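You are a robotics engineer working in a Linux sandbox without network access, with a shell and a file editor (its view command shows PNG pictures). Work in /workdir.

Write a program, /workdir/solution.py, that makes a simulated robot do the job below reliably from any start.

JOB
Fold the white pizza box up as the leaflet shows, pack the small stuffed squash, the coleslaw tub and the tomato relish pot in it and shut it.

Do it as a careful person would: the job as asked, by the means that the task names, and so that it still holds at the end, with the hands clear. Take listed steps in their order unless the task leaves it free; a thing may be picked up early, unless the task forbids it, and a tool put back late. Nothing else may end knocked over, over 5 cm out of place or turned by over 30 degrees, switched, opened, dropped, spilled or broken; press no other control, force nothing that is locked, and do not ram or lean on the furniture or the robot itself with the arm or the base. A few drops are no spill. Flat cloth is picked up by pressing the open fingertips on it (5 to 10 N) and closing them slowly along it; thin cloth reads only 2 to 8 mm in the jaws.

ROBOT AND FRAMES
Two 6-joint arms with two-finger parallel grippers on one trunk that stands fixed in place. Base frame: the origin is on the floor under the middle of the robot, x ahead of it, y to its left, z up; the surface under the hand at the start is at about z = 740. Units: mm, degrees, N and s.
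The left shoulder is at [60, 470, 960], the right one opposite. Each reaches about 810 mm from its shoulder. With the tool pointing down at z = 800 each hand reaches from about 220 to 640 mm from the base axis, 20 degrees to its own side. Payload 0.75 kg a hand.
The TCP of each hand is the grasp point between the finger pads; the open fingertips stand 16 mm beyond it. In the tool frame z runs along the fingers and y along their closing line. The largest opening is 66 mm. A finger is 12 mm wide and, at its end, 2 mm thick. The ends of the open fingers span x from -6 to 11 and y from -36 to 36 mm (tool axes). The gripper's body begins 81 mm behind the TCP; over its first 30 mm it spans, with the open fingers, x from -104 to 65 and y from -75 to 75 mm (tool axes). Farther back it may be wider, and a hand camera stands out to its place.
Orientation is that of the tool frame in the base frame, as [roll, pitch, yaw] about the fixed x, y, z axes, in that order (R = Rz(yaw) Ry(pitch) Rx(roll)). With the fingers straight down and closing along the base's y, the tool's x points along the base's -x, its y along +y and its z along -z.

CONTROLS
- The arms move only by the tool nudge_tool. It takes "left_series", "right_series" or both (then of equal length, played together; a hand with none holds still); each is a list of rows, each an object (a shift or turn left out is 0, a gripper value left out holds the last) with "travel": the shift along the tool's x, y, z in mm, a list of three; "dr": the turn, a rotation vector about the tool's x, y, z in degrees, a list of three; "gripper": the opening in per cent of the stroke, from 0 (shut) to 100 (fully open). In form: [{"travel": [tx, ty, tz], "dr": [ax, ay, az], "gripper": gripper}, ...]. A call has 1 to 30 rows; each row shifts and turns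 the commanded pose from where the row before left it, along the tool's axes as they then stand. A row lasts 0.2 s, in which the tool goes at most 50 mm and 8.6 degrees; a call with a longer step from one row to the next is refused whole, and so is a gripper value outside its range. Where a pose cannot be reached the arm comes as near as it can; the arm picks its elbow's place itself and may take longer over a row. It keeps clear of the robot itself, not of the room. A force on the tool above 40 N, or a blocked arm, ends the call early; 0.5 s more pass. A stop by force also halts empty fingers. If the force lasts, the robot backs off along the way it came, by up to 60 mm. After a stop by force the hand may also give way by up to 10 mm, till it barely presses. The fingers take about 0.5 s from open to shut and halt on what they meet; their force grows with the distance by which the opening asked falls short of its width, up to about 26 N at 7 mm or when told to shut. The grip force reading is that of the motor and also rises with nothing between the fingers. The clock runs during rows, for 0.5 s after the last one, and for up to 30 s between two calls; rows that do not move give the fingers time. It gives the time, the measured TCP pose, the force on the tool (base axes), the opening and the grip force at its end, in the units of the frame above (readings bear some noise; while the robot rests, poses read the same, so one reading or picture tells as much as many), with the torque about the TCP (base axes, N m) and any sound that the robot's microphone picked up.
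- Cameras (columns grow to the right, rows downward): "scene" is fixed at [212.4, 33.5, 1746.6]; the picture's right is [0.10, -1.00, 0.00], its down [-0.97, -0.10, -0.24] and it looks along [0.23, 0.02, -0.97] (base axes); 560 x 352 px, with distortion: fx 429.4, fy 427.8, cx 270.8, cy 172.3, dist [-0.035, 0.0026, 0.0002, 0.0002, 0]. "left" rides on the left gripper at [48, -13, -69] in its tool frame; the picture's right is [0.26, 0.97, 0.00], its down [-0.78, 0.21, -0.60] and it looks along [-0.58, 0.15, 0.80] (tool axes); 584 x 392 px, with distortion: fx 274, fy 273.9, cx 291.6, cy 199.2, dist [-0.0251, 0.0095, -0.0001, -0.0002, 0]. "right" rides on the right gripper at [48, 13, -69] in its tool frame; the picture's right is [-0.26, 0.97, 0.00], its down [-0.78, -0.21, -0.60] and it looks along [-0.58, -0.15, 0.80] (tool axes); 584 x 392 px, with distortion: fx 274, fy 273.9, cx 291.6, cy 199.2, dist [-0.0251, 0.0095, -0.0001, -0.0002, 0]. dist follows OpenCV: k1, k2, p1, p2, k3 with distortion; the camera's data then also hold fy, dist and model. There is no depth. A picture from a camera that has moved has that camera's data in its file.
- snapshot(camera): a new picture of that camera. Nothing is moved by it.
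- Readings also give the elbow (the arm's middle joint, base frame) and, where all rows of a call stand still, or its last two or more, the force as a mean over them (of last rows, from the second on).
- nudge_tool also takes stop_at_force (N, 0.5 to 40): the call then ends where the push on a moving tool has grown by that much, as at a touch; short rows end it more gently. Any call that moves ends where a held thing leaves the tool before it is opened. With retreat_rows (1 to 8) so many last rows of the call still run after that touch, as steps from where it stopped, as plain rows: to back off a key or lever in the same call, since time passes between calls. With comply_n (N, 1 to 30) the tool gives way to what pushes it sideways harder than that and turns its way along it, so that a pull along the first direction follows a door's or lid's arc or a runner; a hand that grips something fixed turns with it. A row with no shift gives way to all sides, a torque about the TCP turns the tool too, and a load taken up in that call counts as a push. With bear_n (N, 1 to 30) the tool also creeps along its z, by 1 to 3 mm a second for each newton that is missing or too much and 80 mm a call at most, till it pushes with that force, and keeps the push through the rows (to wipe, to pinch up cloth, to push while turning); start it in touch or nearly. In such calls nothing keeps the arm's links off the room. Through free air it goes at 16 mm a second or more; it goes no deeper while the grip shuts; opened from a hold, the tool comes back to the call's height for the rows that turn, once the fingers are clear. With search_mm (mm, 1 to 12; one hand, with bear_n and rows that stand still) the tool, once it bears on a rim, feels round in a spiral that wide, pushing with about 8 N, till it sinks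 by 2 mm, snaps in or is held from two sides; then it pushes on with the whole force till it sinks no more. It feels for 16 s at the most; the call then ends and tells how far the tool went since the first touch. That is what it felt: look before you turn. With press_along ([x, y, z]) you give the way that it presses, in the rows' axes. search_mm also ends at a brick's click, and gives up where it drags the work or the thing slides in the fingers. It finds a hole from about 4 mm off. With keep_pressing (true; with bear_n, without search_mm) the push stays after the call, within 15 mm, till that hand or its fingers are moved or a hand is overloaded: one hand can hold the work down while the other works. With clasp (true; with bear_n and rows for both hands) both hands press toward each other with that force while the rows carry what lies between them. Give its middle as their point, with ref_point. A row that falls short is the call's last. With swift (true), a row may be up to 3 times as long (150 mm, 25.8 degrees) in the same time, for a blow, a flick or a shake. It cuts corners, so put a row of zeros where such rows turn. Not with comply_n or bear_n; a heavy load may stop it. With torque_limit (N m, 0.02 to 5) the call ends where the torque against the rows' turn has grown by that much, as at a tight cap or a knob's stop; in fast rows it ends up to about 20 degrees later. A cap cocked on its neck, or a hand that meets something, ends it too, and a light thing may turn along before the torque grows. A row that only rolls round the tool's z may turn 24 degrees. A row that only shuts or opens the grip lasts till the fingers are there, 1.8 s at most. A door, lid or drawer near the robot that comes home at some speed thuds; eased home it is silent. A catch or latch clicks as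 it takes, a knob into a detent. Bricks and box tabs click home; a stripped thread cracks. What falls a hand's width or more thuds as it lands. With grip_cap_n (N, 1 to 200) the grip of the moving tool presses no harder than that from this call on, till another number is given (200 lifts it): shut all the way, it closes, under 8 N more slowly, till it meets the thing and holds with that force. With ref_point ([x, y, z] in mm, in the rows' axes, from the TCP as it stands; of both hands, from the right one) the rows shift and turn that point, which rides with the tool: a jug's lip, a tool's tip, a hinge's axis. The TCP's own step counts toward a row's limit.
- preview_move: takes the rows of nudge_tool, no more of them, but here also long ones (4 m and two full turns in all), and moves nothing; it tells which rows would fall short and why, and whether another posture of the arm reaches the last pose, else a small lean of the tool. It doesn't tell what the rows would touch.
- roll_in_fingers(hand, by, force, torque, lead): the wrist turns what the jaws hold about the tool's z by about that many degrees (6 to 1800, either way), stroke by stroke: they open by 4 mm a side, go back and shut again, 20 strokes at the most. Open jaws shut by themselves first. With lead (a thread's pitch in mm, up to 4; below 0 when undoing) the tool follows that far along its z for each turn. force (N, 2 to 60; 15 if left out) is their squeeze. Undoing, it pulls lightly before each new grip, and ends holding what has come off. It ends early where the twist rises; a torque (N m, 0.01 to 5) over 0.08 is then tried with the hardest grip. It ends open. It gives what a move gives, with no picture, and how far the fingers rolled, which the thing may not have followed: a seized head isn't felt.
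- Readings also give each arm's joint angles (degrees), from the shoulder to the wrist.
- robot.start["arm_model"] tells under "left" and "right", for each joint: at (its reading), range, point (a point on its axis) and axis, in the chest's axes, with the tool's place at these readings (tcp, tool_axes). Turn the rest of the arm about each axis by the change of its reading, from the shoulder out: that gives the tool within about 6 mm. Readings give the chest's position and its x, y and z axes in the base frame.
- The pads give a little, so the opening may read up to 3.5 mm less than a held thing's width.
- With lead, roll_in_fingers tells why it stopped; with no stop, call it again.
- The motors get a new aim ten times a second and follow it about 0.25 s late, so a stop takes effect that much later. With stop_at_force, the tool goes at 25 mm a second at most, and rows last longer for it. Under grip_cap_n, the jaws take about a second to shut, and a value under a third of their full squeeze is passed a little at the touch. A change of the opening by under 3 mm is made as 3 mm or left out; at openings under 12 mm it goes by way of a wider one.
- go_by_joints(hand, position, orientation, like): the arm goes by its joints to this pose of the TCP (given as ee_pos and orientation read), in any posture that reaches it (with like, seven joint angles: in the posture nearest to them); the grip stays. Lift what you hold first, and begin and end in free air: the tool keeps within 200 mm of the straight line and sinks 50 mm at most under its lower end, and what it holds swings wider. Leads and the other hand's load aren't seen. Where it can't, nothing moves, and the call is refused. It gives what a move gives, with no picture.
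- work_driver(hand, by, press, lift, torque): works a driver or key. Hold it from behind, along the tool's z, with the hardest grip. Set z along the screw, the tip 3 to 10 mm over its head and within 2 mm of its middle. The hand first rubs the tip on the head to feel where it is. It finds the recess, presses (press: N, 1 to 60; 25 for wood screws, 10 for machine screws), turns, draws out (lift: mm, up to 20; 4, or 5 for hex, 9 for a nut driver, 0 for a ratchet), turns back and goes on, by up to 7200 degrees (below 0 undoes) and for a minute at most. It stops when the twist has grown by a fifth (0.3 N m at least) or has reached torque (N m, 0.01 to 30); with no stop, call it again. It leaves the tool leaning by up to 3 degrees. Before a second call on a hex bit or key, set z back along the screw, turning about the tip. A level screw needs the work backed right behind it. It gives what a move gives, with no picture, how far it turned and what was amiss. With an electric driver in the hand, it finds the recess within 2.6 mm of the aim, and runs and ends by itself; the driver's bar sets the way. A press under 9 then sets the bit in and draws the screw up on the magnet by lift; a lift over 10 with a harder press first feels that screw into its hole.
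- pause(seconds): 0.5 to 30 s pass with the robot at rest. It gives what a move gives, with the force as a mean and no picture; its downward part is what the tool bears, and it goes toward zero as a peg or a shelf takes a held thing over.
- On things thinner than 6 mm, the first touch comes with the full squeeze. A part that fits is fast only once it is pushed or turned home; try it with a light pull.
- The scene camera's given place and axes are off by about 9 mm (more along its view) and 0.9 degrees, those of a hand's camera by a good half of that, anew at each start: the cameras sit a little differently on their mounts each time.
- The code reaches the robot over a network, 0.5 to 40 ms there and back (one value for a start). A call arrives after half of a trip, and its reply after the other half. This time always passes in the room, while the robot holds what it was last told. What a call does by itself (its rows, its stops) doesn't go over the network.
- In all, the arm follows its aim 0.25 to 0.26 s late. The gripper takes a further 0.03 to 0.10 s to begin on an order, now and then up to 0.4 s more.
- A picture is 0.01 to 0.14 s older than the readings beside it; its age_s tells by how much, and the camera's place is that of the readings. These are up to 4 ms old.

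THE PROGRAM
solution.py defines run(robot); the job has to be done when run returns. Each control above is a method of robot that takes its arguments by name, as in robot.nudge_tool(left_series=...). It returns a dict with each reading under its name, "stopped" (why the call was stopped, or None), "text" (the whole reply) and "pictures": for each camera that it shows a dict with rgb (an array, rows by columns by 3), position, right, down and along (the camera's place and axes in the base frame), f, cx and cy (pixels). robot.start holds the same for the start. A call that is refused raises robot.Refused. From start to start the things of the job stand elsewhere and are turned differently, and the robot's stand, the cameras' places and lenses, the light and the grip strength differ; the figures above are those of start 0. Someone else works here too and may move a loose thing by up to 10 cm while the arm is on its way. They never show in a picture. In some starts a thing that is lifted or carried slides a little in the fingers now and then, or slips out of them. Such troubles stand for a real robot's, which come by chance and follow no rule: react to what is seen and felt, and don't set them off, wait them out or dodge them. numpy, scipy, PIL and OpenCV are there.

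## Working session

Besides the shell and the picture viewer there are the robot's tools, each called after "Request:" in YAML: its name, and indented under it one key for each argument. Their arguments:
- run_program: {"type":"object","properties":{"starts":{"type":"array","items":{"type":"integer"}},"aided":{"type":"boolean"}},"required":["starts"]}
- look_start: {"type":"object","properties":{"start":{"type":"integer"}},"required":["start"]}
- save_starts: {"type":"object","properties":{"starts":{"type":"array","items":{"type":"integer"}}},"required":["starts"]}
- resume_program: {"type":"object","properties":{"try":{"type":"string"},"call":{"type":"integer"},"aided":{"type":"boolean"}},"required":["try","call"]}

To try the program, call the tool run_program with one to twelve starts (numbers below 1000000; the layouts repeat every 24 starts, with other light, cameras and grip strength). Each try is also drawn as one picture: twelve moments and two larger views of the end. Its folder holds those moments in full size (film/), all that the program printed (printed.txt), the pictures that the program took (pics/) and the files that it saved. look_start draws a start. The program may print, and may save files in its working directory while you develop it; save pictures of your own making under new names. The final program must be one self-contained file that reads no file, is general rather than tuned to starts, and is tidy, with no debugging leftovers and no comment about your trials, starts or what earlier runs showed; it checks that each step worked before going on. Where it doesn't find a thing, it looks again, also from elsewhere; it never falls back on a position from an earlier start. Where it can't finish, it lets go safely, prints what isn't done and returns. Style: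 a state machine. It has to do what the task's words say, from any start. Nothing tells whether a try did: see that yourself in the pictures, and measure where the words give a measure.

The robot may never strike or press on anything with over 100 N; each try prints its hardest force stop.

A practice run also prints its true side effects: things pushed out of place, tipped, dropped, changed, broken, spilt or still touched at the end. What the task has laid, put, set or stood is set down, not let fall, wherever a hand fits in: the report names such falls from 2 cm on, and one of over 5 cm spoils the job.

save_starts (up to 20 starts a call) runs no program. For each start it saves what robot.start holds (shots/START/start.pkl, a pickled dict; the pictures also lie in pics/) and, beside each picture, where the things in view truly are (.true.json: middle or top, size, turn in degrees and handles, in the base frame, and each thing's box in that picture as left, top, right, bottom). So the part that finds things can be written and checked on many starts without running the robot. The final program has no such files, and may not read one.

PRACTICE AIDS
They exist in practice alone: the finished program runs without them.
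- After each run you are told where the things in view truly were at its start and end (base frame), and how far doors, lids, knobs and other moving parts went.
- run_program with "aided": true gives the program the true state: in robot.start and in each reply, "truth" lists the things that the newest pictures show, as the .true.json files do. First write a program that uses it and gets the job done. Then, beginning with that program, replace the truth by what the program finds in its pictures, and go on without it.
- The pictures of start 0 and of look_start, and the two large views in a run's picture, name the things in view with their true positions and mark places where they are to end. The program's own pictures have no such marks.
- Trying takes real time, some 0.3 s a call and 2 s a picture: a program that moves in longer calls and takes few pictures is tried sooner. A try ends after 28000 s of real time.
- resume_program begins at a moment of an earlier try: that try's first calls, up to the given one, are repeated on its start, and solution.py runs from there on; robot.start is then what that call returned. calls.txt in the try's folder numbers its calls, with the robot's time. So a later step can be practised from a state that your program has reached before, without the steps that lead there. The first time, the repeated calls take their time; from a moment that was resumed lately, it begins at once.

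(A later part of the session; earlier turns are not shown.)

```bash
cd /workdir; cat src/f_work.py src/j_main.py
```

```text
# ---------------------------------------------------------------- the workplace

# Doubts for a look: of the box's place and yaw, and of the camera's height and tilt.
HELD, NUDGED, LOST = (6, 2, .5, .5), (14, 4, 2, .5), (50, 14, 2, .5)
ENOUGH, AMPLE = 25, 50


class Step:
    """Something to do to the box. For planning it names its hands' key waypoints, by side, in the box's frame."""
    keys = {}
    spots = ()  # where fingertips bear, which has to be on the table

    def margin(self, work, places):
        margins = [work.room.leeway(work.hands[side], ways, places) for side, ways in self.keys.items()]
        if self.spots:
            margins.append(work.room.footing(self.spots, places) + 12)
        return np.min(margins, 0)


class Drag(Step):
    """Press on the middle of the flat blank and draw it over the table."""
    PRESS = 14

    def __init__(self, heading):
        self.way = Way(vec(0, -72, CARD), lean(heading, 0))
        self.keys, self.spots = {1: [self.way]}, [self.way.point]

    def carry(self, work, path):
        hand = work.right
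        work.approach(hand, self.way.shifted(Z * 80))
        work.glide(hand, work.placed([self.way.shifted(Z * 8)]))
        work.touch(hand, self.way._replace(push=-Z * self.PRESS))
        push = self.PRESS * (.45 * unit(path[-1].centre - work.box.centre) - Z)
        work.move(hand, [self.way.placed(box)._replace(push=push) for box in (work.box, path[-1])], step=15)
        work.box = path[-1]
        work.withdraw(hand, [self.way, self.way.shifted(Z * 80)])


class Slide(Step):
    """Pinch a wall that stands and steer the box by it."""

    def __init__(self, point, across):
        self.way = Way(point, frame(-Z, across), 24)
        self.keys = {1: [self.way]}

    def carry(self, work, path):
        hand, above = work.right, self.way.shifted(Z * (work.ceiling() - self.way.point[2]))._replace(width=OPEN)
        pinched = self.way._replace(width=4, grip=0)
        work.approach(hand, above)
        work.home_in(hand, work.placed([self.way.shifted(Z * 34)]), within=2.5)
        work.glide(hand, work.placed([self.way]))
        work.move(hand, work.placed([pinched] * 3), grip_cap_n=200)
        if 1 < hand.opening < 12:
            work.move(hand, [pinched.shifted(Z).placed(box) for box in path], step=25)
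            work.box = path[-1]
        work.withdraw(hand, [self.way.shifted(Z)] * 2 + [self.way.shifted(Z * 34), above])


class Workplace(Body):
    """The robot together with what it knows of the box and the room."""

    def __init__(self, robot):
        super().__init__(robot)
        self.box = Box(vec(420, -150, TABLE), 0)
        self.room = self.scene_camera = None

    # -- seeing

    def scene_view(self, picture):
        given = vec(*picture["position"]), squared_up(np.array([picture[k] for k in ("right", "down", "along")]).T)
        return View(picture, *(self.scene_camera or given), self.box.centre)

    @staticmethod
    def hand_view(hand, picture, joints=None):
        (tcp, axes), (eye, lens) = hand.pose(joints), hand.camera
        return View(picture, tcp + axes @ eye, axes @ lens, tcp)

    def fit(self, view, doubts):
        """The best fit to a view, searched for ever more widely until one is convincing; None without a good one."""
        raised = CARRIED @ np.abs(self.box.angles) > 8
        expected, fits = self.box._replace(doubts=np.maximum(self.box.doubts, np.where(raised, 2, .7))), []
        for doubt in doubts:
            fits.append(locate(view, expected, doubt))
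            if fits[-1].good() and fits[-1].share > .75:
                break
        return max((fit for fit in fits if fit.good()), key=lambda fit: fit.score, default=None)

    def see(self, hand, doubts=(NUDGED, LOST)):
        """Bring the box, and the hand's height and tilt, up to date from its camera; tells whether that worked."""
        view = self.hand_view(hand, self.picture(hand.name))
        fit = self.fit(view, doubts)
        if fit:
            self.box = fit.box
            hand.rise += fit.view.pivot[2] - view.pivot[2]
            hand.twist = fit.view.axes @ view.axes.T @ hand.twist
        return fit

    def see_from_above(self):
        """Look for the box with the fixed camera, with both hands out of the way."""
        self.park(self.hands.values(), self.ceiling())
        picture = self.picture("scene")
        return self.fit(self.scene_view(picture), [(14, 4, 10, 1), (110, 24, 10, 1)]), picture

    def viewpoints(self, hand):
        """Waypoints from which a hand sees the box from different sides, with its wrist in different postures."""
        target = self.box.at(0, -30, 0)
        bearing, top = atand(*(target - SHOULDER[hand.side])[1::-1]), self.ceiling()
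        for swing, back, height, tilt, roll in ((30, 130, 170, -10, 0), (-30, 100, 170, -10, 0), (90, 100, 150, 0, 0),
                                                (40, 0, 95, 0, -35), (-50, 0, 95, 0, 35), (-90, 60, 150, 0, 0),
                                                (0, 160, 130, 15, 0), (30, 170, 140, 20, -20), (-30, 170, 140, 20, 20)):
            heading = bearing + swing * hand.side
            ahead = vec(cosd(heading), sind(heading), 0)
            way = Way(target - back * ahead + Z * max(height, top + 10), turn(ahead * roll * hand.side) @ lean(heading, tilt))
            clear = self.room is None or self.room.clearance(hull_of(way)).min() > 15
            if clear and hand.spare(way.tcp()[None], way.axes[None]) > 8 and way.point[0] > PLATFORM_FRONT + 50:
                yield way

    def find(self, hand, unsure=()):
        """Look for the box from other viewpoints, then from above, until it is found and these creases are known."""
        for way in itertools.islice(self.viewpoints(hand), 3):
            self.travel(hand, way, self.ceiling())
            if self.see(hand) and all(self.box.doubts[panel] < 4 for panel in unsure):
                return
        fit = self.see_from_above()[0]
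        if not fit:
            self.box = self.box._replace(doubts=np.where(self.box.angles > 5, np.maximum(self.box.doubts, 8), 2))
            raise Setback("the box is not to be seen")
        self.box = fit.box

    # -- calibration

    def survey(self):
        """Find the blank, calibrate the right arm and the fixed camera on it, and map the table."""
        self.scene_camera = None
        before = self.see_from_above()[0]
        if not before:
            self.box = self.box.moved(self.box.axes @ vec(0, 40, 0))
            self.find(self.right)
            raise Setback("the box is not to be seen from above")
        self.box = before.box
        views = self.calibrate(self.right)
        known, self.box = self.box, before.box
        after, picture = self.see_from_above()
        if not after or norm(after.box.centre - before.box.centre) > 6:
            raise Setback("the box was moved")
        view, self.box = after.view.carried(after.box, known), known
        self.scene_camera = view.eye, view.axes
        self.room = Room(known, views + [view, self.scene_view(self.robot.start["pictures"]["scene"])])

    def calibrate(self, hand):
        """Find a camera's mount and its arm's joint offsets from pictures of the box. Returns their views."""
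        shots = []
        for way in itertools.islice(self.viewpoints(hand), 6):
            self.travel(hand, way, max(self.ceiling(), 95))
            shots.append((hand.joints, self.picture(hand.name)))
        agreed, camera = max((camera_mount(hand.side, picture) for _, picture in shots),
                             key=lambda result: result[0], default=(0, None))
        if agreed < .7:
            raise Setback(f"the {hand.name} fingers are not to be made out")
        hand.camera, sightings = camera, []
        for joints, picture in shots:
            view = self.hand_view(hand, picture, joints)
            expected = self.box._replace(doubts=np.minimum(self.box.doubts, 1.5))
            fit = max((locate(view.nudged(0, tilt), expected, (16, 3, 6, 3))
                       for tilt in itertools.product((-4, 0, 4), repeat=2)), key=lambda fit: fit.score)
            fit = refine(fit.view, fit.box._replace(angles=expected.angles, doubts=expected.doubts / 2), fit.box,
                         (30, 10, 30, 10), (4, 3, 2))
            if fit.good():
                sightings.append((joints, fit))
        if len(sightings) < 3:
            raise Setback(f"the {hand.name} camera does not show the box well enough")
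        self.box = hand.calibrate(sightings, self.box, known=self.room is not None)
        return [fit.view.carried(fit.box, self.box) for _, fit in sightings]

    # -- working at the box

    def placed(self, ways):
        return [way.placed(self.box) for way in ways]

    def ceiling(self):
        """A height at which the fingertips pass over the box and the food."""
        return max(75, outline_of(self.box)[:, 2].max() + 22)

    def approach(self, hand, way):
        """Take a hand to a waypoint over the box and look there."""
        aimed = way.placed(self.box)
        self.travel(hand, aimed, self.ceiling())
        if not self.see(hand):
            self.find(hand)
            self.travel(hand, aimed, self.ceiling())
        if norm(way.placed(self.box).point - aimed.point) > 22:
            raise Setback("the box was not where it had been")

    def withdraw(self, hand, ways, bent=()):
        """Leave the box along the waypoints and look at what has become of it, and of these creases."""
        ways = self.placed(ways)
        if not self.move(hand, ways + ways[-1:], free=True):
            self.glide(hand, ways[-1:] * 2)
        if not self.see(hand) or any(self.box.doubts[panel] > 4 for panel in bent):
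            self.find(hand, bent)

    def expect(self, panel, angle, beside=()):
        """Allow for a crease having been bent to rest at about this angle, or less, and for its neighbours yielding."""
        before = self.box.angles[panel]
        self.box = self.box.bent(panel, (before + 3 * angle) / 4, 4 + .4 * abs(angle - before))
        for other in beside:
            self.box = self.box.bent(other, self.box.angles[other], 5)

    def touch(self, hand, way):
        """Press a fingertip on the card at a waypoint, which tells the hand's true height."""
        way = way.placed(self.box)
        self.move(hand, [way._replace(push=NOWHERE), way])
        hand.rise += way.point[2] - hand.tip(way.finger)[2]

    # -- planning

    def margins(self, options, places):
        return np.array([step.margin(self, places) for step in options])

    def choose(self, tasks, later=()):
        """A step that has room for one of the tasks, each a list of options. The box is moved if there is none."""
        for _ in range(4):
            margins = [self.margins(options, Places.of(self.box))[:, 0] for options in tasks]
            best = max(margin.max() for margin in margins)
            if best >= ENOUGH or not self.make_room(tasks, later, best):
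                break
        if best < 0:
            raise Setback("there is no room to work at the box")
        options, margin = next(pair for pair in zip(tasks, margins) if pair[1].max() >= min(best, ENOUGH))
        return options[np.argmax(np.minimum(margin, AMPLE))]

    def carriers(self):
        """The ways in which the box can be moved in its present shape."""
        angles = self.box.angles
        walls = [(vec(sx * (SIDE_X + 27 * cosd(angles[side])), y, 28), X) for sx, side in SIDES.items()
                 if angles[side] > 65 for y in ((40,) if angles[BACK] > 15 else (0, -40, 40))]
        if angles[[FRONT, TOP, INNER]].sum() > 255:
            walls += [(vec(x, WALL_Y - 3, 28), Y) for x in (-10, -55)]
        return ([Slide(point, across * way_round) for point, across in walls for way_round in (1, -1)]
                + [Drag(heading) for heading in (90, 0, -90) if angles[BACK] < 15])

    def make_room(self, tasks, later, margin):
        """Move the box to where the tasks have more room than this margin; tells whether there is such a place."""
        carriers = self.carriers()
        steering = np.array([isinstance(carrier, Slide) for carrier in carriers])
        places = Places.grid([self.box.yaw, *(range(-100, 41, 10) if steering.any() else ())])
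        berth = self.room.berth(self.box, places)
        places, berth = places.some(berth > 0), berth[berth > 0]
        now, afterwards = ([np.clip(self.margins(options, places).max(0), -20, AMPLE) for options in group]
                           for group in (tasks, later))
        best = np.max(now, 0)
        worth = (2 * best + .3 * sum(now) + .25 * sum(afterwards) + .5 * np.minimum(berth, 30)
                 - .03 * norm(places.centres - self.box.centre) - .12 * np.abs(places.yaws - self.box.yaw))
        for index in [index for index in np.argsort(-worth) if best[index] > margin + 6][:400:4]:
            shift, spin = places.centres[index] - self.box.centre, places.yaws[index] - self.box.yaw
            path = [self.box.moved(u * shift, u * spin) for u in np.linspace(0, 1, 9)]
            berth = self.room.berth(self.box, Places.of(*path))
            leeway = self.margins(carriers, Places.of(*path)).min(1) * (steering | (spin == 0))
            if berth.min() > min(0, berth[0] - 3) and leeway.max() > 10:
                carriers[np.argmax(np.minimum(leeway, AMPLE))].carry(self, path[1:])
                return True
        return False


# ---------------------------------------------------------------- the job

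class Job:
    """The state machine. A state looks at what is left to do, does one piece of it and names the state that follows."""

    PATIENCE = 18

    def __init__(self, robot):
        self.work = Workplace(robot)

    def run(self, state="survey"):
        visits = collections.Counter()
        while state != "done":
            visits[state] += 1
            if visits[state] > self.PATIENCE:
                print(f"Not done: the job got no further than '{state.replace('_', ' ')}'.")
                break
            try:
                state = getattr(self, state)()
            except (Setback, self.work.robot.Refused) as trouble:
                print(f"{state.replace('_', ' ')}: {trouble}")
                visits[state] += 1
                self.work.let_go()

    def step(self, tasks, later=()):
        """Carry out a step for one of the tasks; tells whether there was any."""
        if tasks:
            self.work.choose(tasks, later).carry_out(self.work)
        return bool(tasks)

    def strokes(self, creases, kind=Stroke):
        """Tasks for the creases that do not stand yet, the most advanced first."""
        angles = self.work.box.angles
        return [kind.options(crease) for crease in sorted(creases, key=lambda crease: -angles[crease.panel])
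                if angles[crease.panel] + angles[INNER] * (crease.panel == TOP) < crease.rest]

    def orbits(self, kind, corners):
        return [kind.options(corner) for corner in corners if self.work.box.angles[EARS[corner]] < kind.REST - 12]

    def survey(self):
        self.work.survey()
        return "raise_sides"

    def raise_sides(self):
        return "raise_sides" if self.step(self.strokes(SIDE_CREASES), self.orbits(Orbit, EARS)) else "turn_ears"

    def turn_ears(self):
        return "turn_ears" if self.step(self.orbits(Orbit, EARS), [Lock.options()]) else "crease_roll"

    def crease_roll(self):
        return "crease_roll" if self.step(self.strokes([ROLL_CREASE]), [Lock.options()]) else "raise_front"

    def raise_front(self):
        return "raise_front" if self.step(self.strokes([WALL_CREASE], WallStroke), [Lock.options()]) else "lock_front"

    def lock_front(self):
        if self.work.box.angles[[FRONT, TOP, INNER]].sum() > 255:
            return "square_ears"
        self.step([Lock.options()])
        return "lock_front"

    def square_ears(self):
        tasks = self.orbits(SecondOrbit, [(-1, -1), (1, -1)])
        return "square_ears" if self.step(tasks, self.strokes(LID_CREASES)) else "bend_flaps"

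    def bend_flaps(self):
        return "bend_flaps" if self.step(self.strokes(LID_CREASES)) else "done"


def run(robot):
    Job(robot).run()
```

```bash
cd /workdir; cat src/g_fold.py dev/hook.py
```

```text
# ---------------------------------------------------------------- folding

class Crease(NamedTuple):
    """How a panel is bent up. Card springs back by about half, so it is bent well past where it is to rest."""
    panel: int
    length: float
    places: tuple  # along the crease
    rest: float  # the least angle at which it has to stay
    goal: float  # of a stroke
    hold: float = 0
    sweep: tuple = ()  # goal, radius and hold of the stroke that folds a panel over once it stands
    beside: tuple = ()


FRONT_EARS = (NEAR_FRONT_EAR, FAR_FRONT_EAR)
SIDE_CREASES = [Crease(side, 48.6, (0, -45, 45), 79, 132, 0, (165, 30, 8), (EARS[sx, -1], EARS[sx, 1]))
                for sx, side in SIDES.items()]
ROLL_CREASE = Crease(TOP, 53, (-10, 15), 75, 135, 2, (150, 28, 3), (INNER, *FRONT_EARS))
WALL_CREASE = Crease(FRONT, 51, (-10, 15), 36, 86, 0, (), (TOP, INNER, NEAR_SIDE, FAR_SIDE, *FRONT_EARS))
LID_CREASES = [*(Crease(wing, 40.2, (0, -25, 25), 41, 88, 5) for wing in WINGS.values()),
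               Crease(FLAP, 40.5, (0, -45, 45), 97, 125, 0, (178, 27, 10))]


class Stroke(Step):
    """The open fingers straddle a crease: the inner one holds the card down, the outer one takes the panel's edge up."""
    PRESS, STEEPEST, DEEPEST = 25, 47, 46
    ASIDE = 6

    def __init__(self, crease, along, finger):
        panel = PANELS[crease.panel]
        self.crease, self.finger = crease, finger
        self.out, self.axis = panel.out, np.cross(panel.out, Z)
        self.middle = panel.crease + along * self.axis + Z * CARD / 2
        self.inset = 14  # of the inner fingertip, from the crease
        self.keys, self.spots = {1: [self.way(-7, OPEN, aside=self.ASIDE / 2)]}, [self.middle + self.out * (crease.length + 5)]
        self.inset = 40
        self.keys[1] += [self.way(0, OPEN, up=75), self.way(24, 50), self.way(self.STEEPEST, 40)]

    @classmethod
    def options(cls, crease):
        return [cls(crease, along, finger) for along in crease.places for finger in (1, -1)]

    def way(self, tilt, width, press=0, up=0, aside=0, grip=None):
        return Way(self.middle + self.out * (aside - self.inset) + Z * up, turn(self.axis * tilt) @ frame(-Z, self.out * self.finger),
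                   width, -self.finger, -Z * press - self.out * 2 * (press > 20), grip)

    def widest(self, rest):
        """The inset at which the outer finger just clears the edge of a panel at this angle."""
        return OPEN - self.crease.length * (cosd(rest) - .1 * sind(rest))

    def span(self, angle, tilt):
        """The opening with the panel at this angle and its edge on the outer finger, which tapers."""
        length, inset = self.crease.length, self.inset
        height = length * sind(angle - tilt) - inset * sind(tilt)
        return inset * cosd(tilt) + length * cosd(angle - tilt) - .1 * height + CARD / 2 * abs(sind(angle - tilt))

    def carried(self, rest, tilt):
        """The panel's angle if its edge stays where it first met the outer finger."""
        return tilt + np.degrees(np.arcsin(np.minimum(1, self.inset * sind(tilt) / self.crease.length + sind(rest))))

    def carry_out(self, work):
        hand, crease = work.right, self.crease
        self.inset = min(self.widest(work.box.angles[crease.panel]) - 4, self.DEEPEST)
        work.approach(hand, self.way(0, OPEN, up=work.ceiling(), aside=self.ASIDE))
        level = self.land(work)
        rest = work.box.angles[crease.panel]
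        if crease.sweep and rest > 52:
            reached = self.sweep(work, *crease.sweep)
            for ear in set(crease.beside) & set(EARS.values()) if crease in SIDE_CREASES else ():
                work.box = work.box.bent(ear, -9, 5)  # splayed by the floor
        else:
            reached = self.bend(work, rest, level)
        self.straighten(work, rest)
        work.expect(crease.panel, max(rest, .58 * (reached - 8)), crease.beside)
        work.withdraw(hand, [self.way(3, OPEN), self.way(3, OPEN, up=5, aside=-4),
                             self.way(0, OPEN, up=work.ceiling() + 10, aside=-4)], [crease.panel])

    def land(self, work):
        """Set the inner fingertip down and check where; returns the tilt at which the stroke begins."""
        hand, aside = work.right, self.ASIDE
        for _ in range(3):
            rest = work.box.angles[self.crease.panel]
            self.inset = min(self.widest(rest) - 4, self.DEEPEST)
            if rest < 7:
                work.home_in(hand, work.placed([self.way(-2, OPEN, up=16, aside=aside), self.way(-7, OPEN, up=11)]))
                level = self.rock(work)
            else:
                work.home_in(hand, work.placed([self.way(0, OPEN, up=10, aside=aside), self.way(0, OPEN, up=6)]))
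                work.touch(hand, self.way(0, OPEN, 16))
                level = 0
            work.see(hand, [HELD])
            self.inset = (self.middle - work.box.local(hand.tip(-self.finger))) @ self.out
            if 4 < self.inset < self.widest(work.box.angles[self.crease.panel]) + 1 and (rest >= 7 or level < -.6):
                work.bear(hand, work.placed([self.way(level, OPEN, self.PRESS)]))
                return level
            work.move(hand, work.placed([self.way(0, OPEN), self.way(0, OPEN, up=10)]))
            aside = 0
        raise Setback("the fingers do not come down across the crease")

    def rock(self, work):
        """Touch the table with the outer fingertip and the card with the inner; returns the tilt at which both touch."""
        hand = work.right
        work.bear(hand, work.placed([self.way(-7, OPEN, up=5), self.way(-7, OPEN, 20, up=5)]))
        outer = hand.tip(self.finger)[2]
        work.bear(hand, work.placed([self.way(1, OPEN, 20)]))
        inner = hand.tip(-self.finger)[2]
        hand.rise += TABLE + CARD - inner
        return np.degrees((outer - inner) / OPEN)

    def bend(self, work, rest, level):
        """Pinch the edge and lean inward about the inner fingertip; returns about how far the panel got."""
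        hand, goal = work.right, self.crease.goal
        tilts = np.arange(10, 31 if rest < 7 else self.STEEPEST + 1)
        top = tilts[min(np.searchsorted(self.carried(rest, tilts), goal), len(tilts) - 1)]
        ways = []
        for tilt in np.linspace(level, top, 10):
            angle = min(goal, self.carried(rest, tilt), tilt + max(45, rest + (goal - top - rest) * tilt / top))
            width = self.span(angle, tilt)
            ways.append(self.way(tilt, width - 2 * bool(ways), self.PRESS, grip=max(width - 11, self.span(goal, tilt) - 3)))
        work.bear(hand, work.placed(ways[:1] * 3), grip_cap_n=12 if rest < 7 else 11)
        if not work.bear(hand, work.placed(ways[1:])):
            return (rest + angle) / 2
        if goal > 100 and angle > top + 42:
            widths = np.linspace(hand.opening, self.span(goal, top), 5)[[1, 2, 3, 4, 4]]
            work.move(hand, work.placed([self.way(top, width, self.PRESS) for width in widths]), swing=6, grip_cap_n=14)
            angle = goal
        if self.crease.hold and angle > goal - 10:
            work.wait(self.crease.hold)
        return angle

    def sweep(self, work, goal, radius, hold):
        """Fold a standing panel over with the outer fingertip on its face."""
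        poses = [(15, 62), (28, 54)]
        for angle in np.linspace(110, goal, 6):
            out, up = self.inset + radius * cosd(angle) + 2.4 * sind(angle), radius * sind(angle) - 2.4 * cosd(angle) - 1.4
            poses.append((min(self.STEEPEST, atand(up, out)), np.hypot(out, up)))
        if work.bear(work.right, work.placed([self.way(*pose, self.PRESS - 2) for pose in poses]), grip_cap_n=200):
            work.wait(hold)
            work.move(work.right, work.placed([self.way(tilt, width + 3, 18) for tilt, width in poses[-2:0:-1]]))
        return goal

    def straighten(self, work, rest):
        """Let the panel spring back and stand the hand upright again, still holding the card down."""
        hand = work.right
        along = hand.pose()[1][:, 2] @ work.box.axes
        top, width = max(atand(along @ self.out, -along[2]), 1), hand.opening
        ways = [self.way(top, width, 20, grip=width + 4)]
        for share in np.linspace(1, 0, int(top / 8) + 2)[1:]:
            ways.append(self.way(top * share, OPEN - max(0, 62 - width) * share ** (4 if rest < 7 else 1.4), 18))
        work.move(hand, work.placed(ways))


class WallStroke(Stroke):
    """The front wall is raised by its top corner. The inner finger then eases the rolled part back open a little."""
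    STEEPEST, ASIDE = 45, 12

    def bend(self, work, rest, level):
        reached, hand = super().bend(work, rest, level), work.right
        if reached > self.crease.goal - 10:
            ways = [self.way(tilt, self.span(reached + 2 * (tilt < 20), tilt), self.PRESS) for tilt in (40, 33, 26, 19, 12, 6, 3)]
            if work.bear(hand, work.placed(ways), each=2, grip_cap_n=14):
                work.wait(8)
            work.box = work.box.bent(TOP, 64, 5)
        return reached


class Orbit(Step):
    """One fingertip holds the floor down near a corner while the other goes round it and pushes the ear in, low down.

    Places are given from the corner: along the flat ear, inward, and with a lean that keeps the finger off the ear's top.
    """
    ANCHOR, PRESS, HOLD, REST = (-30, 25), 26, 3, 66
    PATH = [(12, -26, 14), (29, -4, 14), (30, 4, 14), (29, 12, 14), (25.5, 20, 12), (20, 26.5, 9), (12.5, 32, 6),
            (4, 35, 3), (-5.5, 36, 0), (-16, 33.5, 0)]
    BACK = [(-5.5, 36, 0), (4, 36, 0), (22, 25, 0)]

    def __init__(self, corner, finger):
        self.corner, self.finger = corner, finger
        self.keys = {1: [self.way(self.PATH[0], up=75)] + [self.way(place) for place in self.PATH[::3]]}
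        self.spots = [self.keys[1][1].point]

    @classmethod
    def options(cls, corner):
        return [cls(corner, finger) for finger in (1, -1)]

    def way(self, place, press=0, up=0):
        (sx, sy), (along, inward, leaning) = self.corner, place
        anchor = vec(sx * (SIDE_X - self.ANCHOR[1]), sy * (EAR_Y + self.ANCHOR[0]), CARD)
        span = vec(-sx * (inward - self.ANCHOR[1]), sy * (along - self.ANCHOR[0]), 0)
        closing, onward = unit(span), sx * sy * np.cross(Z, unit(span))
        if np.cross(self.finger * closing, -Z) @ onward < 0:
            leaning *= 1.6
        axes = turn(np.cross(closing, Z) * 4.5) @ frame(onward * sind(leaning) - Z * cosd(leaning), self.finger * closing)
        return Way(anchor + Z * (up + 5 * sind(leaning)), axes, min(OPEN, norm(span)), -self.finger, -Z * press)

    def carry_out(self, work):
        hand, ear, first, last = work.right, EARS[self.corner], self.PATH[0], self.BACK[-1]
        work.approach(hand, self.way(first, up=work.ceiling()))
        work.home_in(hand, work.placed([self.way(first, up=8)]))
        work.touch(hand, self.way(first, 16))
        if work.move(hand, work.placed([self.way(place, self.PRESS) for place in self.PATH]), grip_cap_n=200):
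            work.wait(self.HOLD)
        work.move(hand, work.placed([self.way(place, self.PRESS - 4) for place in self.BACK]))
        work.expect(ear, self.REST, [SIDES[self.corner[0]]])
        above = self.way(last, up=work.ceiling())
        work.withdraw(hand, [self.way(last), above, above._replace(width=OPEN)], [ear])


class SecondOrbit(Orbit):
    """A back ear is folded almost onto its side, so that it stays square and the back wall can rise behind it."""
    ANCHOR, PRESS, HOLD, REST = (-22, 63), 20, 5, 99
    PATH = [(37, 32, 0), (24, 33, 0), (10, 35, 0), (-5, 35, 0), (-18, 32, 0), (-28, 27, 0), (-32, 24, 0)]
    BACK = [(-28, 27, 0), (-18, 32, 0), (-5, 35, 0), (10, 35, 0), (22, 33, 0)]


class Lock(Step):
    """Push the front wall upright, roll its inner wall over the ears and squeeze the tabs into their slots."""

    def __init__(self, x, finger):
        self.x, self.finger = x, finger
        self.keys = {1: [self.way(125, 110, -20, OPEN), self.way(30, 50, -20, OPEN), self.way(10, 45, 18, 50),
                         self.way(25, 10, 12, 30)]}

    @classmethod
    def options(cls):
        return [cls(-10, 1), cls(10, -1)]

    def way(self, y, z, tilt, width, press=0, pull=0, outer=False, grip=None):
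        """A waypoint of the inner fingertip, or of the outer one."""
        return Way(vec(self.x, y, z), about(0, tilt) @ frame(-Z, Y * self.finger), width,
                   self.finger if outer else -self.finger, -Z * press - Y * pull, grip)

    def go(self, work, *ways, **options):
        return work.move(work.right, work.placed(ways), step=6, swing=6, **options)

    def where(self, work, outer=False):
        return work.box.local(work.right.tip(self.finger if outer else -self.finger))[1:]

    def carry_out(self, work):
        hand = work.right
        work.approach(hand, self.way(*self.first_touch(work.box) + (22, 35), -20, OPEN))
        self.push_up(work)
        self.free_ears(work)
        self.roll_over(work)
        seated = self.seat(work)
        y, z = self.where(work, outer=True)
        shift = y - WALL_Y - 2
        self.go(work, *[self.way(y + 4, z, 3, 30 if seated else OPEN, outer=True)] * 3)
        work.box = work.box.moved(work.box.axes @ Y * shift)
        if seated:
            for panel, angle in ((FRONT, 89.5), (TOP, 82.5), (INNER, 96.5), *((p, 89) for p in (*SIDES.values(), *FRONT_EARS))):
                work.box = work.box.bent(panel, angle, 1.5)
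        else:
            for panel, angle, doubt in ((FRONT, 62, 12), (TOP, 72, 8), (INNER, 30, 14), *((p, 80, 6) for p in FRONT_EARS)):
                work.box = work.box.bent(panel, angle, doubt)
        rising = self.way(WALL_Y + 6, 110, 0, 30 if seated else OPEN, outer=True)
        work.withdraw(hand, [rising, rising._replace(width=OPEN)], [FRONT])

    @staticmethod
    def first_touch(box):
        wall, inner = box.angles[FRONT], box.angles[[FRONT, TOP, INNER]].sum()
        return vec(WALL_Y + WALL * cosd(wall) + 46 * cosd(inner) + 2.4 * sind(inner),
                   CARD / 2 + WALL * sind(wall) + 46 * sind(inner) - 2.4 * cosd(inner))

    def push_up(self, work):
        """The inner fingertip pushes the inner wall inward, which raises the front wall, until it rests on the ears."""
        y, z = self.first_touch(work.box)
        work.home_in(work.right, work.placed([self.way(y + 12, z + 2, -20, OPEN)]))
        self.go(work, self.way(y, z, -20, OPEN), self.way(85, 76, -20, OPEN, 1, 1), self.way(60, 68, -20, OPEN, 2, 1),
                grip_cap_n=200)
        self.go(work, self.way(40, 58, -15, OPEN, 4, 2), self.way(36, 52, -12, OPEN, 14, 3))

    def free_ears(self, work):
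        """The outer fingertip feels for the wall's top and holds it, while the inner one lets the ears spring back."""
        hand = work.right
        y, z = self.where(work)
        hand.settle(-Z * 14)
        self.go(work, *(self.way(y, z, -12, width, 14, 2) for width in (60, 54, 48, 44, 40, 40, 40, 40)), grip_cap_n=4)
        wide, narrow = hand.opening + 4, hand.opening - 7
        self.go(work, *(self.way(y, z, tilt, width, 14, 2) for tilt, width in ((-12, wide), (7, wide), (7, narrow), (7, narrow))),
                self.way(y, z, 0, narrow, 16, 2), grip_cap_n=200)
        y, z = self.where(work, outer=True)
        self.go(work, self.way(y, z, -3, narrow, 24, 6, True), self.way(y - 3, z, -12, narrow, 24, 9, True))
        self.go(work, *[self.way(y - 7, z, -16, narrow - 4, 24, 9, True)] * 2)
        self.go(work, self.way(y - 7, z, 0, narrow - 4, 22, 7, True), self.way(y - 7, z, 8, narrow - 4, 18, 5, True))

    def roll_over(self, work):
        """The outer finger steps off the top to hang outside, and the inner one takes the inner wall down to it."""
        hand = work.right
        (y, z), width = self.where(work), hand.opening
        hand.settle(-Z * 14)
        self.go(work, self.way(y, z - 2, 18, width, 13, 2), *[self.way(y, z - 2, 18, width + 16, 13, 2)] * 2,
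                self.way(y, z - 4, 0, width + 12, 13, 2))
        (y, z), radius = self.where(work), width - 2
        hinge = y + np.sqrt(max(1, radius ** 2 - (WALL + CARD - z) ** 2))
        for angle, tilt, press, slack in ((210, 0, 13, 2), (220, 1, 13, 1), (230, 2, 12, 0), (240, 2, 11, -1),
                                          (250, 3, 9, -2), (260, 4, 7, -2)):
            inward, down = -radius * cosd(angle) - 1.4 * sind(angle), -radius * sind(angle) + 1.4 * cosd(angle)
            self.go(work, self.way(hinge - inward, WALL + CARD / 2 - down, tilt, 8.2 + inward + slack, press))

    def seat(self, work):
        """The tabs jam on the floor short of their slots; rocking the squeezed wall walks them on. Tells if they are in."""
        hand = work.right
        y = self.where(work, outer=True)[0]
        for tilts in ((5, 5, 5, 5), *[(13, 13, -5, -5, 5)] * 5):
            self.go(work, *(self.way(y, 20, tilt, 12, outer=True, grip=0) for tilt in tilts))
            if hand.opening < 11.5:
                break
        self.go(work, *[self.way(y, 13, 3, 12, outer=True, grip=0)] * 2)
        return hand.opening < 11.5


# ---- dev hook
import pickle, sys, time, zlib, traceback
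np.set_printoptions(precision=1,suppress=True,linewidth=250,formatter={'float':lambda v:'%.1f'%v})
_N={'right side':1,'left side':2,'right front ear':3,'left front ear':4,'right back ear':5,'left back ear':6,'front wall':7,'wall top':8,'inner wall':9,'back wall':10,'lid':11,'right lid wing':12,'left lid wing':13,'lid flap':14}
_S='B ns fs nfe ffe nbe fbe fw wt iw bw l nw fwg fl'.split()
class D: calls=0; truth=None; ang=np.zeros(15); shown=np.zeros(15); t=0; box=None; tilt=0; pics=0; z=0; things={}; states=[]; shots=[]; work=None; stop=None
def log(*a):
    with open('out.txt','a') as f: f.write(' '.join(str(x) for x in a)+'\n')
_print=print
def print(*a): log('PRINT',*a)
def _truth(r):
    for t in r.get('truth') or []:
        n=t['name']
        if n=='white pizza box': D.box=Box(vec(*t['centre'][:2],740),wrap(t['yaw']-180)); D.tilt=t['tilt']; D.z=t['centre'][2]
        elif n[16:] in _N and n.startswith('white'): D.ang[_N[n[16:]]]=t['now']
        elif 'centre' in t: D.things[n]=t
def _tr():
    o=[]
    for i in range(15):
        if abs(D.ang[i]-D.shown[i])>=1.5: o.append('%s=%.0f'%(_S[i],D.ang[i])); D.shown[i]=D.ang[i]
    if D.box is not None: o.append('box %.0f,%.0f %.0f'%(*D.box.centre[:2],D.box.yaw)+(' z%.0f t%.0f'%(D.z,D.tilt) if D.tilt or D.z>742 else ''))
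    return ' '.join(o)
def _who():
    f=sys._getframe(2); o=[]
    while f and len(o)<2:
        if f.f_code.co_name not in('go','move','bear','glide','_go','<genexpr>','<listcomp>','_see'): o.append('%s:%d'%(f.f_code.co_name,f.f_lineno) if not o else f.f_code.co_name)
        f=f.f_back
    return '<'.join(o)
_take0=Body._take
def _take(s,r):
    D.calls+=1; D.t=r['time_s']; _take0(s,r); _truth(r); D.last=r
    if r['stopped']: log('  STOP',r['stopped'][:110])
    for l in r['text'].splitlines():
        if l.startswith('heard') or 'out of reach' in l: log('  ',l[:160])
Body._take=_take
_go0=Body.go
def _go(s,paths,*a,**k):
    ok=_go0(s,paths,*a,**k); o=[]
    for h,w in paths.items():
        b=s.box; tb=D.box or b
        o+=[h.name[0],'e',(h.pose()[0]-h.pose(h.aim.joints)[0])@b.axes,'tip',tb.local(h.tip(w[-1].finger)),'F',h.force@b.axes,'op %.1f/%.0f'%(h.opening,D.last[h.name+'_gripper_force'])]
    log('   %d %s'%(D.calls,_who()),*o,_tr()); return ok
Body.go=_go
def _picture(s,c):
    r=s.robot.snapshot(camera=c); D.calls+=1; D.pics+=1; _truth(r); D.pic=r['pictures'][c]; D.cam=c; return D.pic
Body.picture=_picture
_fit0=Workplace.fit
def _fit(s,view,doubts):
    t0=time.process_time(); f=_fit0(s,view,doubts)
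    D.shots.append(dict(n=D.pics,call=D.calls,cam=D.cam,lens={k:v for k,v in D.pic.items() if k!='rgb'},eye=view.eye,axes=view.axes,pivot=view.pivot,box=tuple(s.box),doubts=doubts,truth=D.box and tuple(D.box._replace(angles=D.ang.copy())))); pickle.dump(D.shots,open('shots.pkl','wb'))
    if not f: log('  LOOK %d %s FAILED'%(D.pics,D.cam),_tr()); return f
    b=f.box; o=[]
    for i in range(1,15):
        if s.box.doubts[i]>3 or abs(b.angles[i]-D.ang[i])>4: o.append('%s %.0f(%.0f)~%.1f'%(_S[i],b.angles[i],D.ang[i],b.doubts[i]))
    log('  LOOK %d %s %.0f %.2f blur %.1f'%(D.pics,D.cam,f.score,f.share,f.blur),'moved',s.box.local(b.centre)[:2],'%.1f'%(b.yaw-s.box.yaw),*(['err',D.box.local(b.centre)[:2],'%.1f'%(b.yaw-D.box.yaw)] if D.box else []),'rise %.1f'%(f.view.pivot-view.pivot)[2],rotvec(f.view.axes@view.axes.T)[:2],*o,'%.1fs'%(time.process_time()-t0))
    return f
Workplace.fit=_fit
_cal0=Hand.calibrate
def _cal(s,si,box,known):
    log('  CAL',s.name,[('%.0f %.2f %.1f'%(f.score,f.share,f.blur)) for _,f in si],s.camera[0]); b=_cal0(s,si,box,known)
    log('  offsets',s.offsets,s.shift,'res',[np.round(b.at(*f.box.local(f.view.pivot))-s.pose(j)[0],1).tolist() for j,f in si],'err',D.box and D.box.local(b.centre),D.box and b.yaw-D.box.yaw); return b
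Hand.calibrate=_cal
_choose0=Workplace.choose
def _choose(s,tasks,later=()):
    t0=time.process_time(); st=_choose0(s,tasks,later)
    log(' STEP',type(st).__name__,{k:(_S[v.panel] if k=='crease' else v) for k,v in vars(st).items() if k in('crease','finger','corner','middle','x','food')},'margin %.0f'%st.margin(s,Places.of(s.box))[0],'at',s.box.centre[:2],'%.0f'%s.box.yaw,'cpu %.1f'%(time.process_time()-t0)); return st
Workplace.choose=_choose
for _c in (Drag,Slide):
    def _wrap(f):
        def g(s,work,path): log(' CARRY',type(s).__name__,s.way.point,work.box.centre[:2],'%.0f'%work.box.yaw,'->',path[-1].centre[:2],'%.0f'%path[-1].yaw); return f(s,work,path)
        return g
    _c.carry=_wrap(_c.carry)
def _state(name,f):
    def g(s):
        log('== %s call %d t %.0f cpu %.0f'%(name,D.calls,D.t,time.process_time()),'angles',' '.join('%s=%.0f'%(_S[i],a) for i,a in enumerate(s.work.box.angles) if a>3))
        w=s.work; r,room=w.robot,w.room; w.robot=w.room=None
        if room is not None and not getattr(D,'room',0): D.room=1; pickle.dump(vars(room),open('room.pkl','wb'))
        D.states.append((D.calls,name,_plain(s),D.ang.copy())); w.robot,w.room=r,room; pickle.dump(D.states,open('states.pkl','wb'))
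        if name==D.stop: return 'done'
        return f(s)
    return g
def _plain(o):
    if isinstance(o,(Job,Workplace,Hand)): return ('obj',type(o).__name__,{k:_plain(v) for k,v in vars(o).items() if k!='hands'})
    if isinstance(o,tuple) and hasattr(o,'_fields'): return ('nt',type(o).__name__,[_plain(v) for v in o])
    if isinstance(o,dict): return {k:_plain(v) for k,v in o.items()}
    return copy.deepcopy(o)
def _unplain(o):
    if isinstance(o,tuple) and len(o)==3 and isinstance(o[0],str):
        c=globals()[o[1]]
        if o[0]=='nt': return c(*map(_unplain,o[2]))
        x=c.__new__(c); vars(x).update({k:_unplain(v) for k,v in o[2].items()}); return x
    if isinstance(o,dict): return {k:_unplain(v) for k,v in o.items()}
    return o
for _n,_f in list(vars(Job).items()):
    if callable(_f) and _f.__code__.co_argcount==1 and not _n.startswith('_') and _n not in ('locked',): setattr(Job,_n,_state(_n,_f))
RESUME=None
def run(robot):
    _truth(robot.start)
    try:
        if RESUME:
            import base64
            (D.calls,name,st,D.ang),room=pickle.loads(zlib.decompress(base64.b64decode(RESUME))); old=_unplain(st); job=Job(robot); w=old.work
            w.robot=robot; w.hands={-1:w.left,1:w.right}; w.room=Room.__new__(Room); vars(w.room).update(room)
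            for k,v in vars(job.work).items(): vars(w).setdefault(k,v)
            vars(job).update(vars(old)); job.run(name)
        else: Job(robot).run()
    except Exception: log(traceback.format_exc())
    log('END call %d t %.0f cpu %.0f'%(D.calls,D.t,time.process_time()),' '.join('%s=%.0f'%(_S[i],a) for i,a in enumerate(D.ang) if a>3))
```

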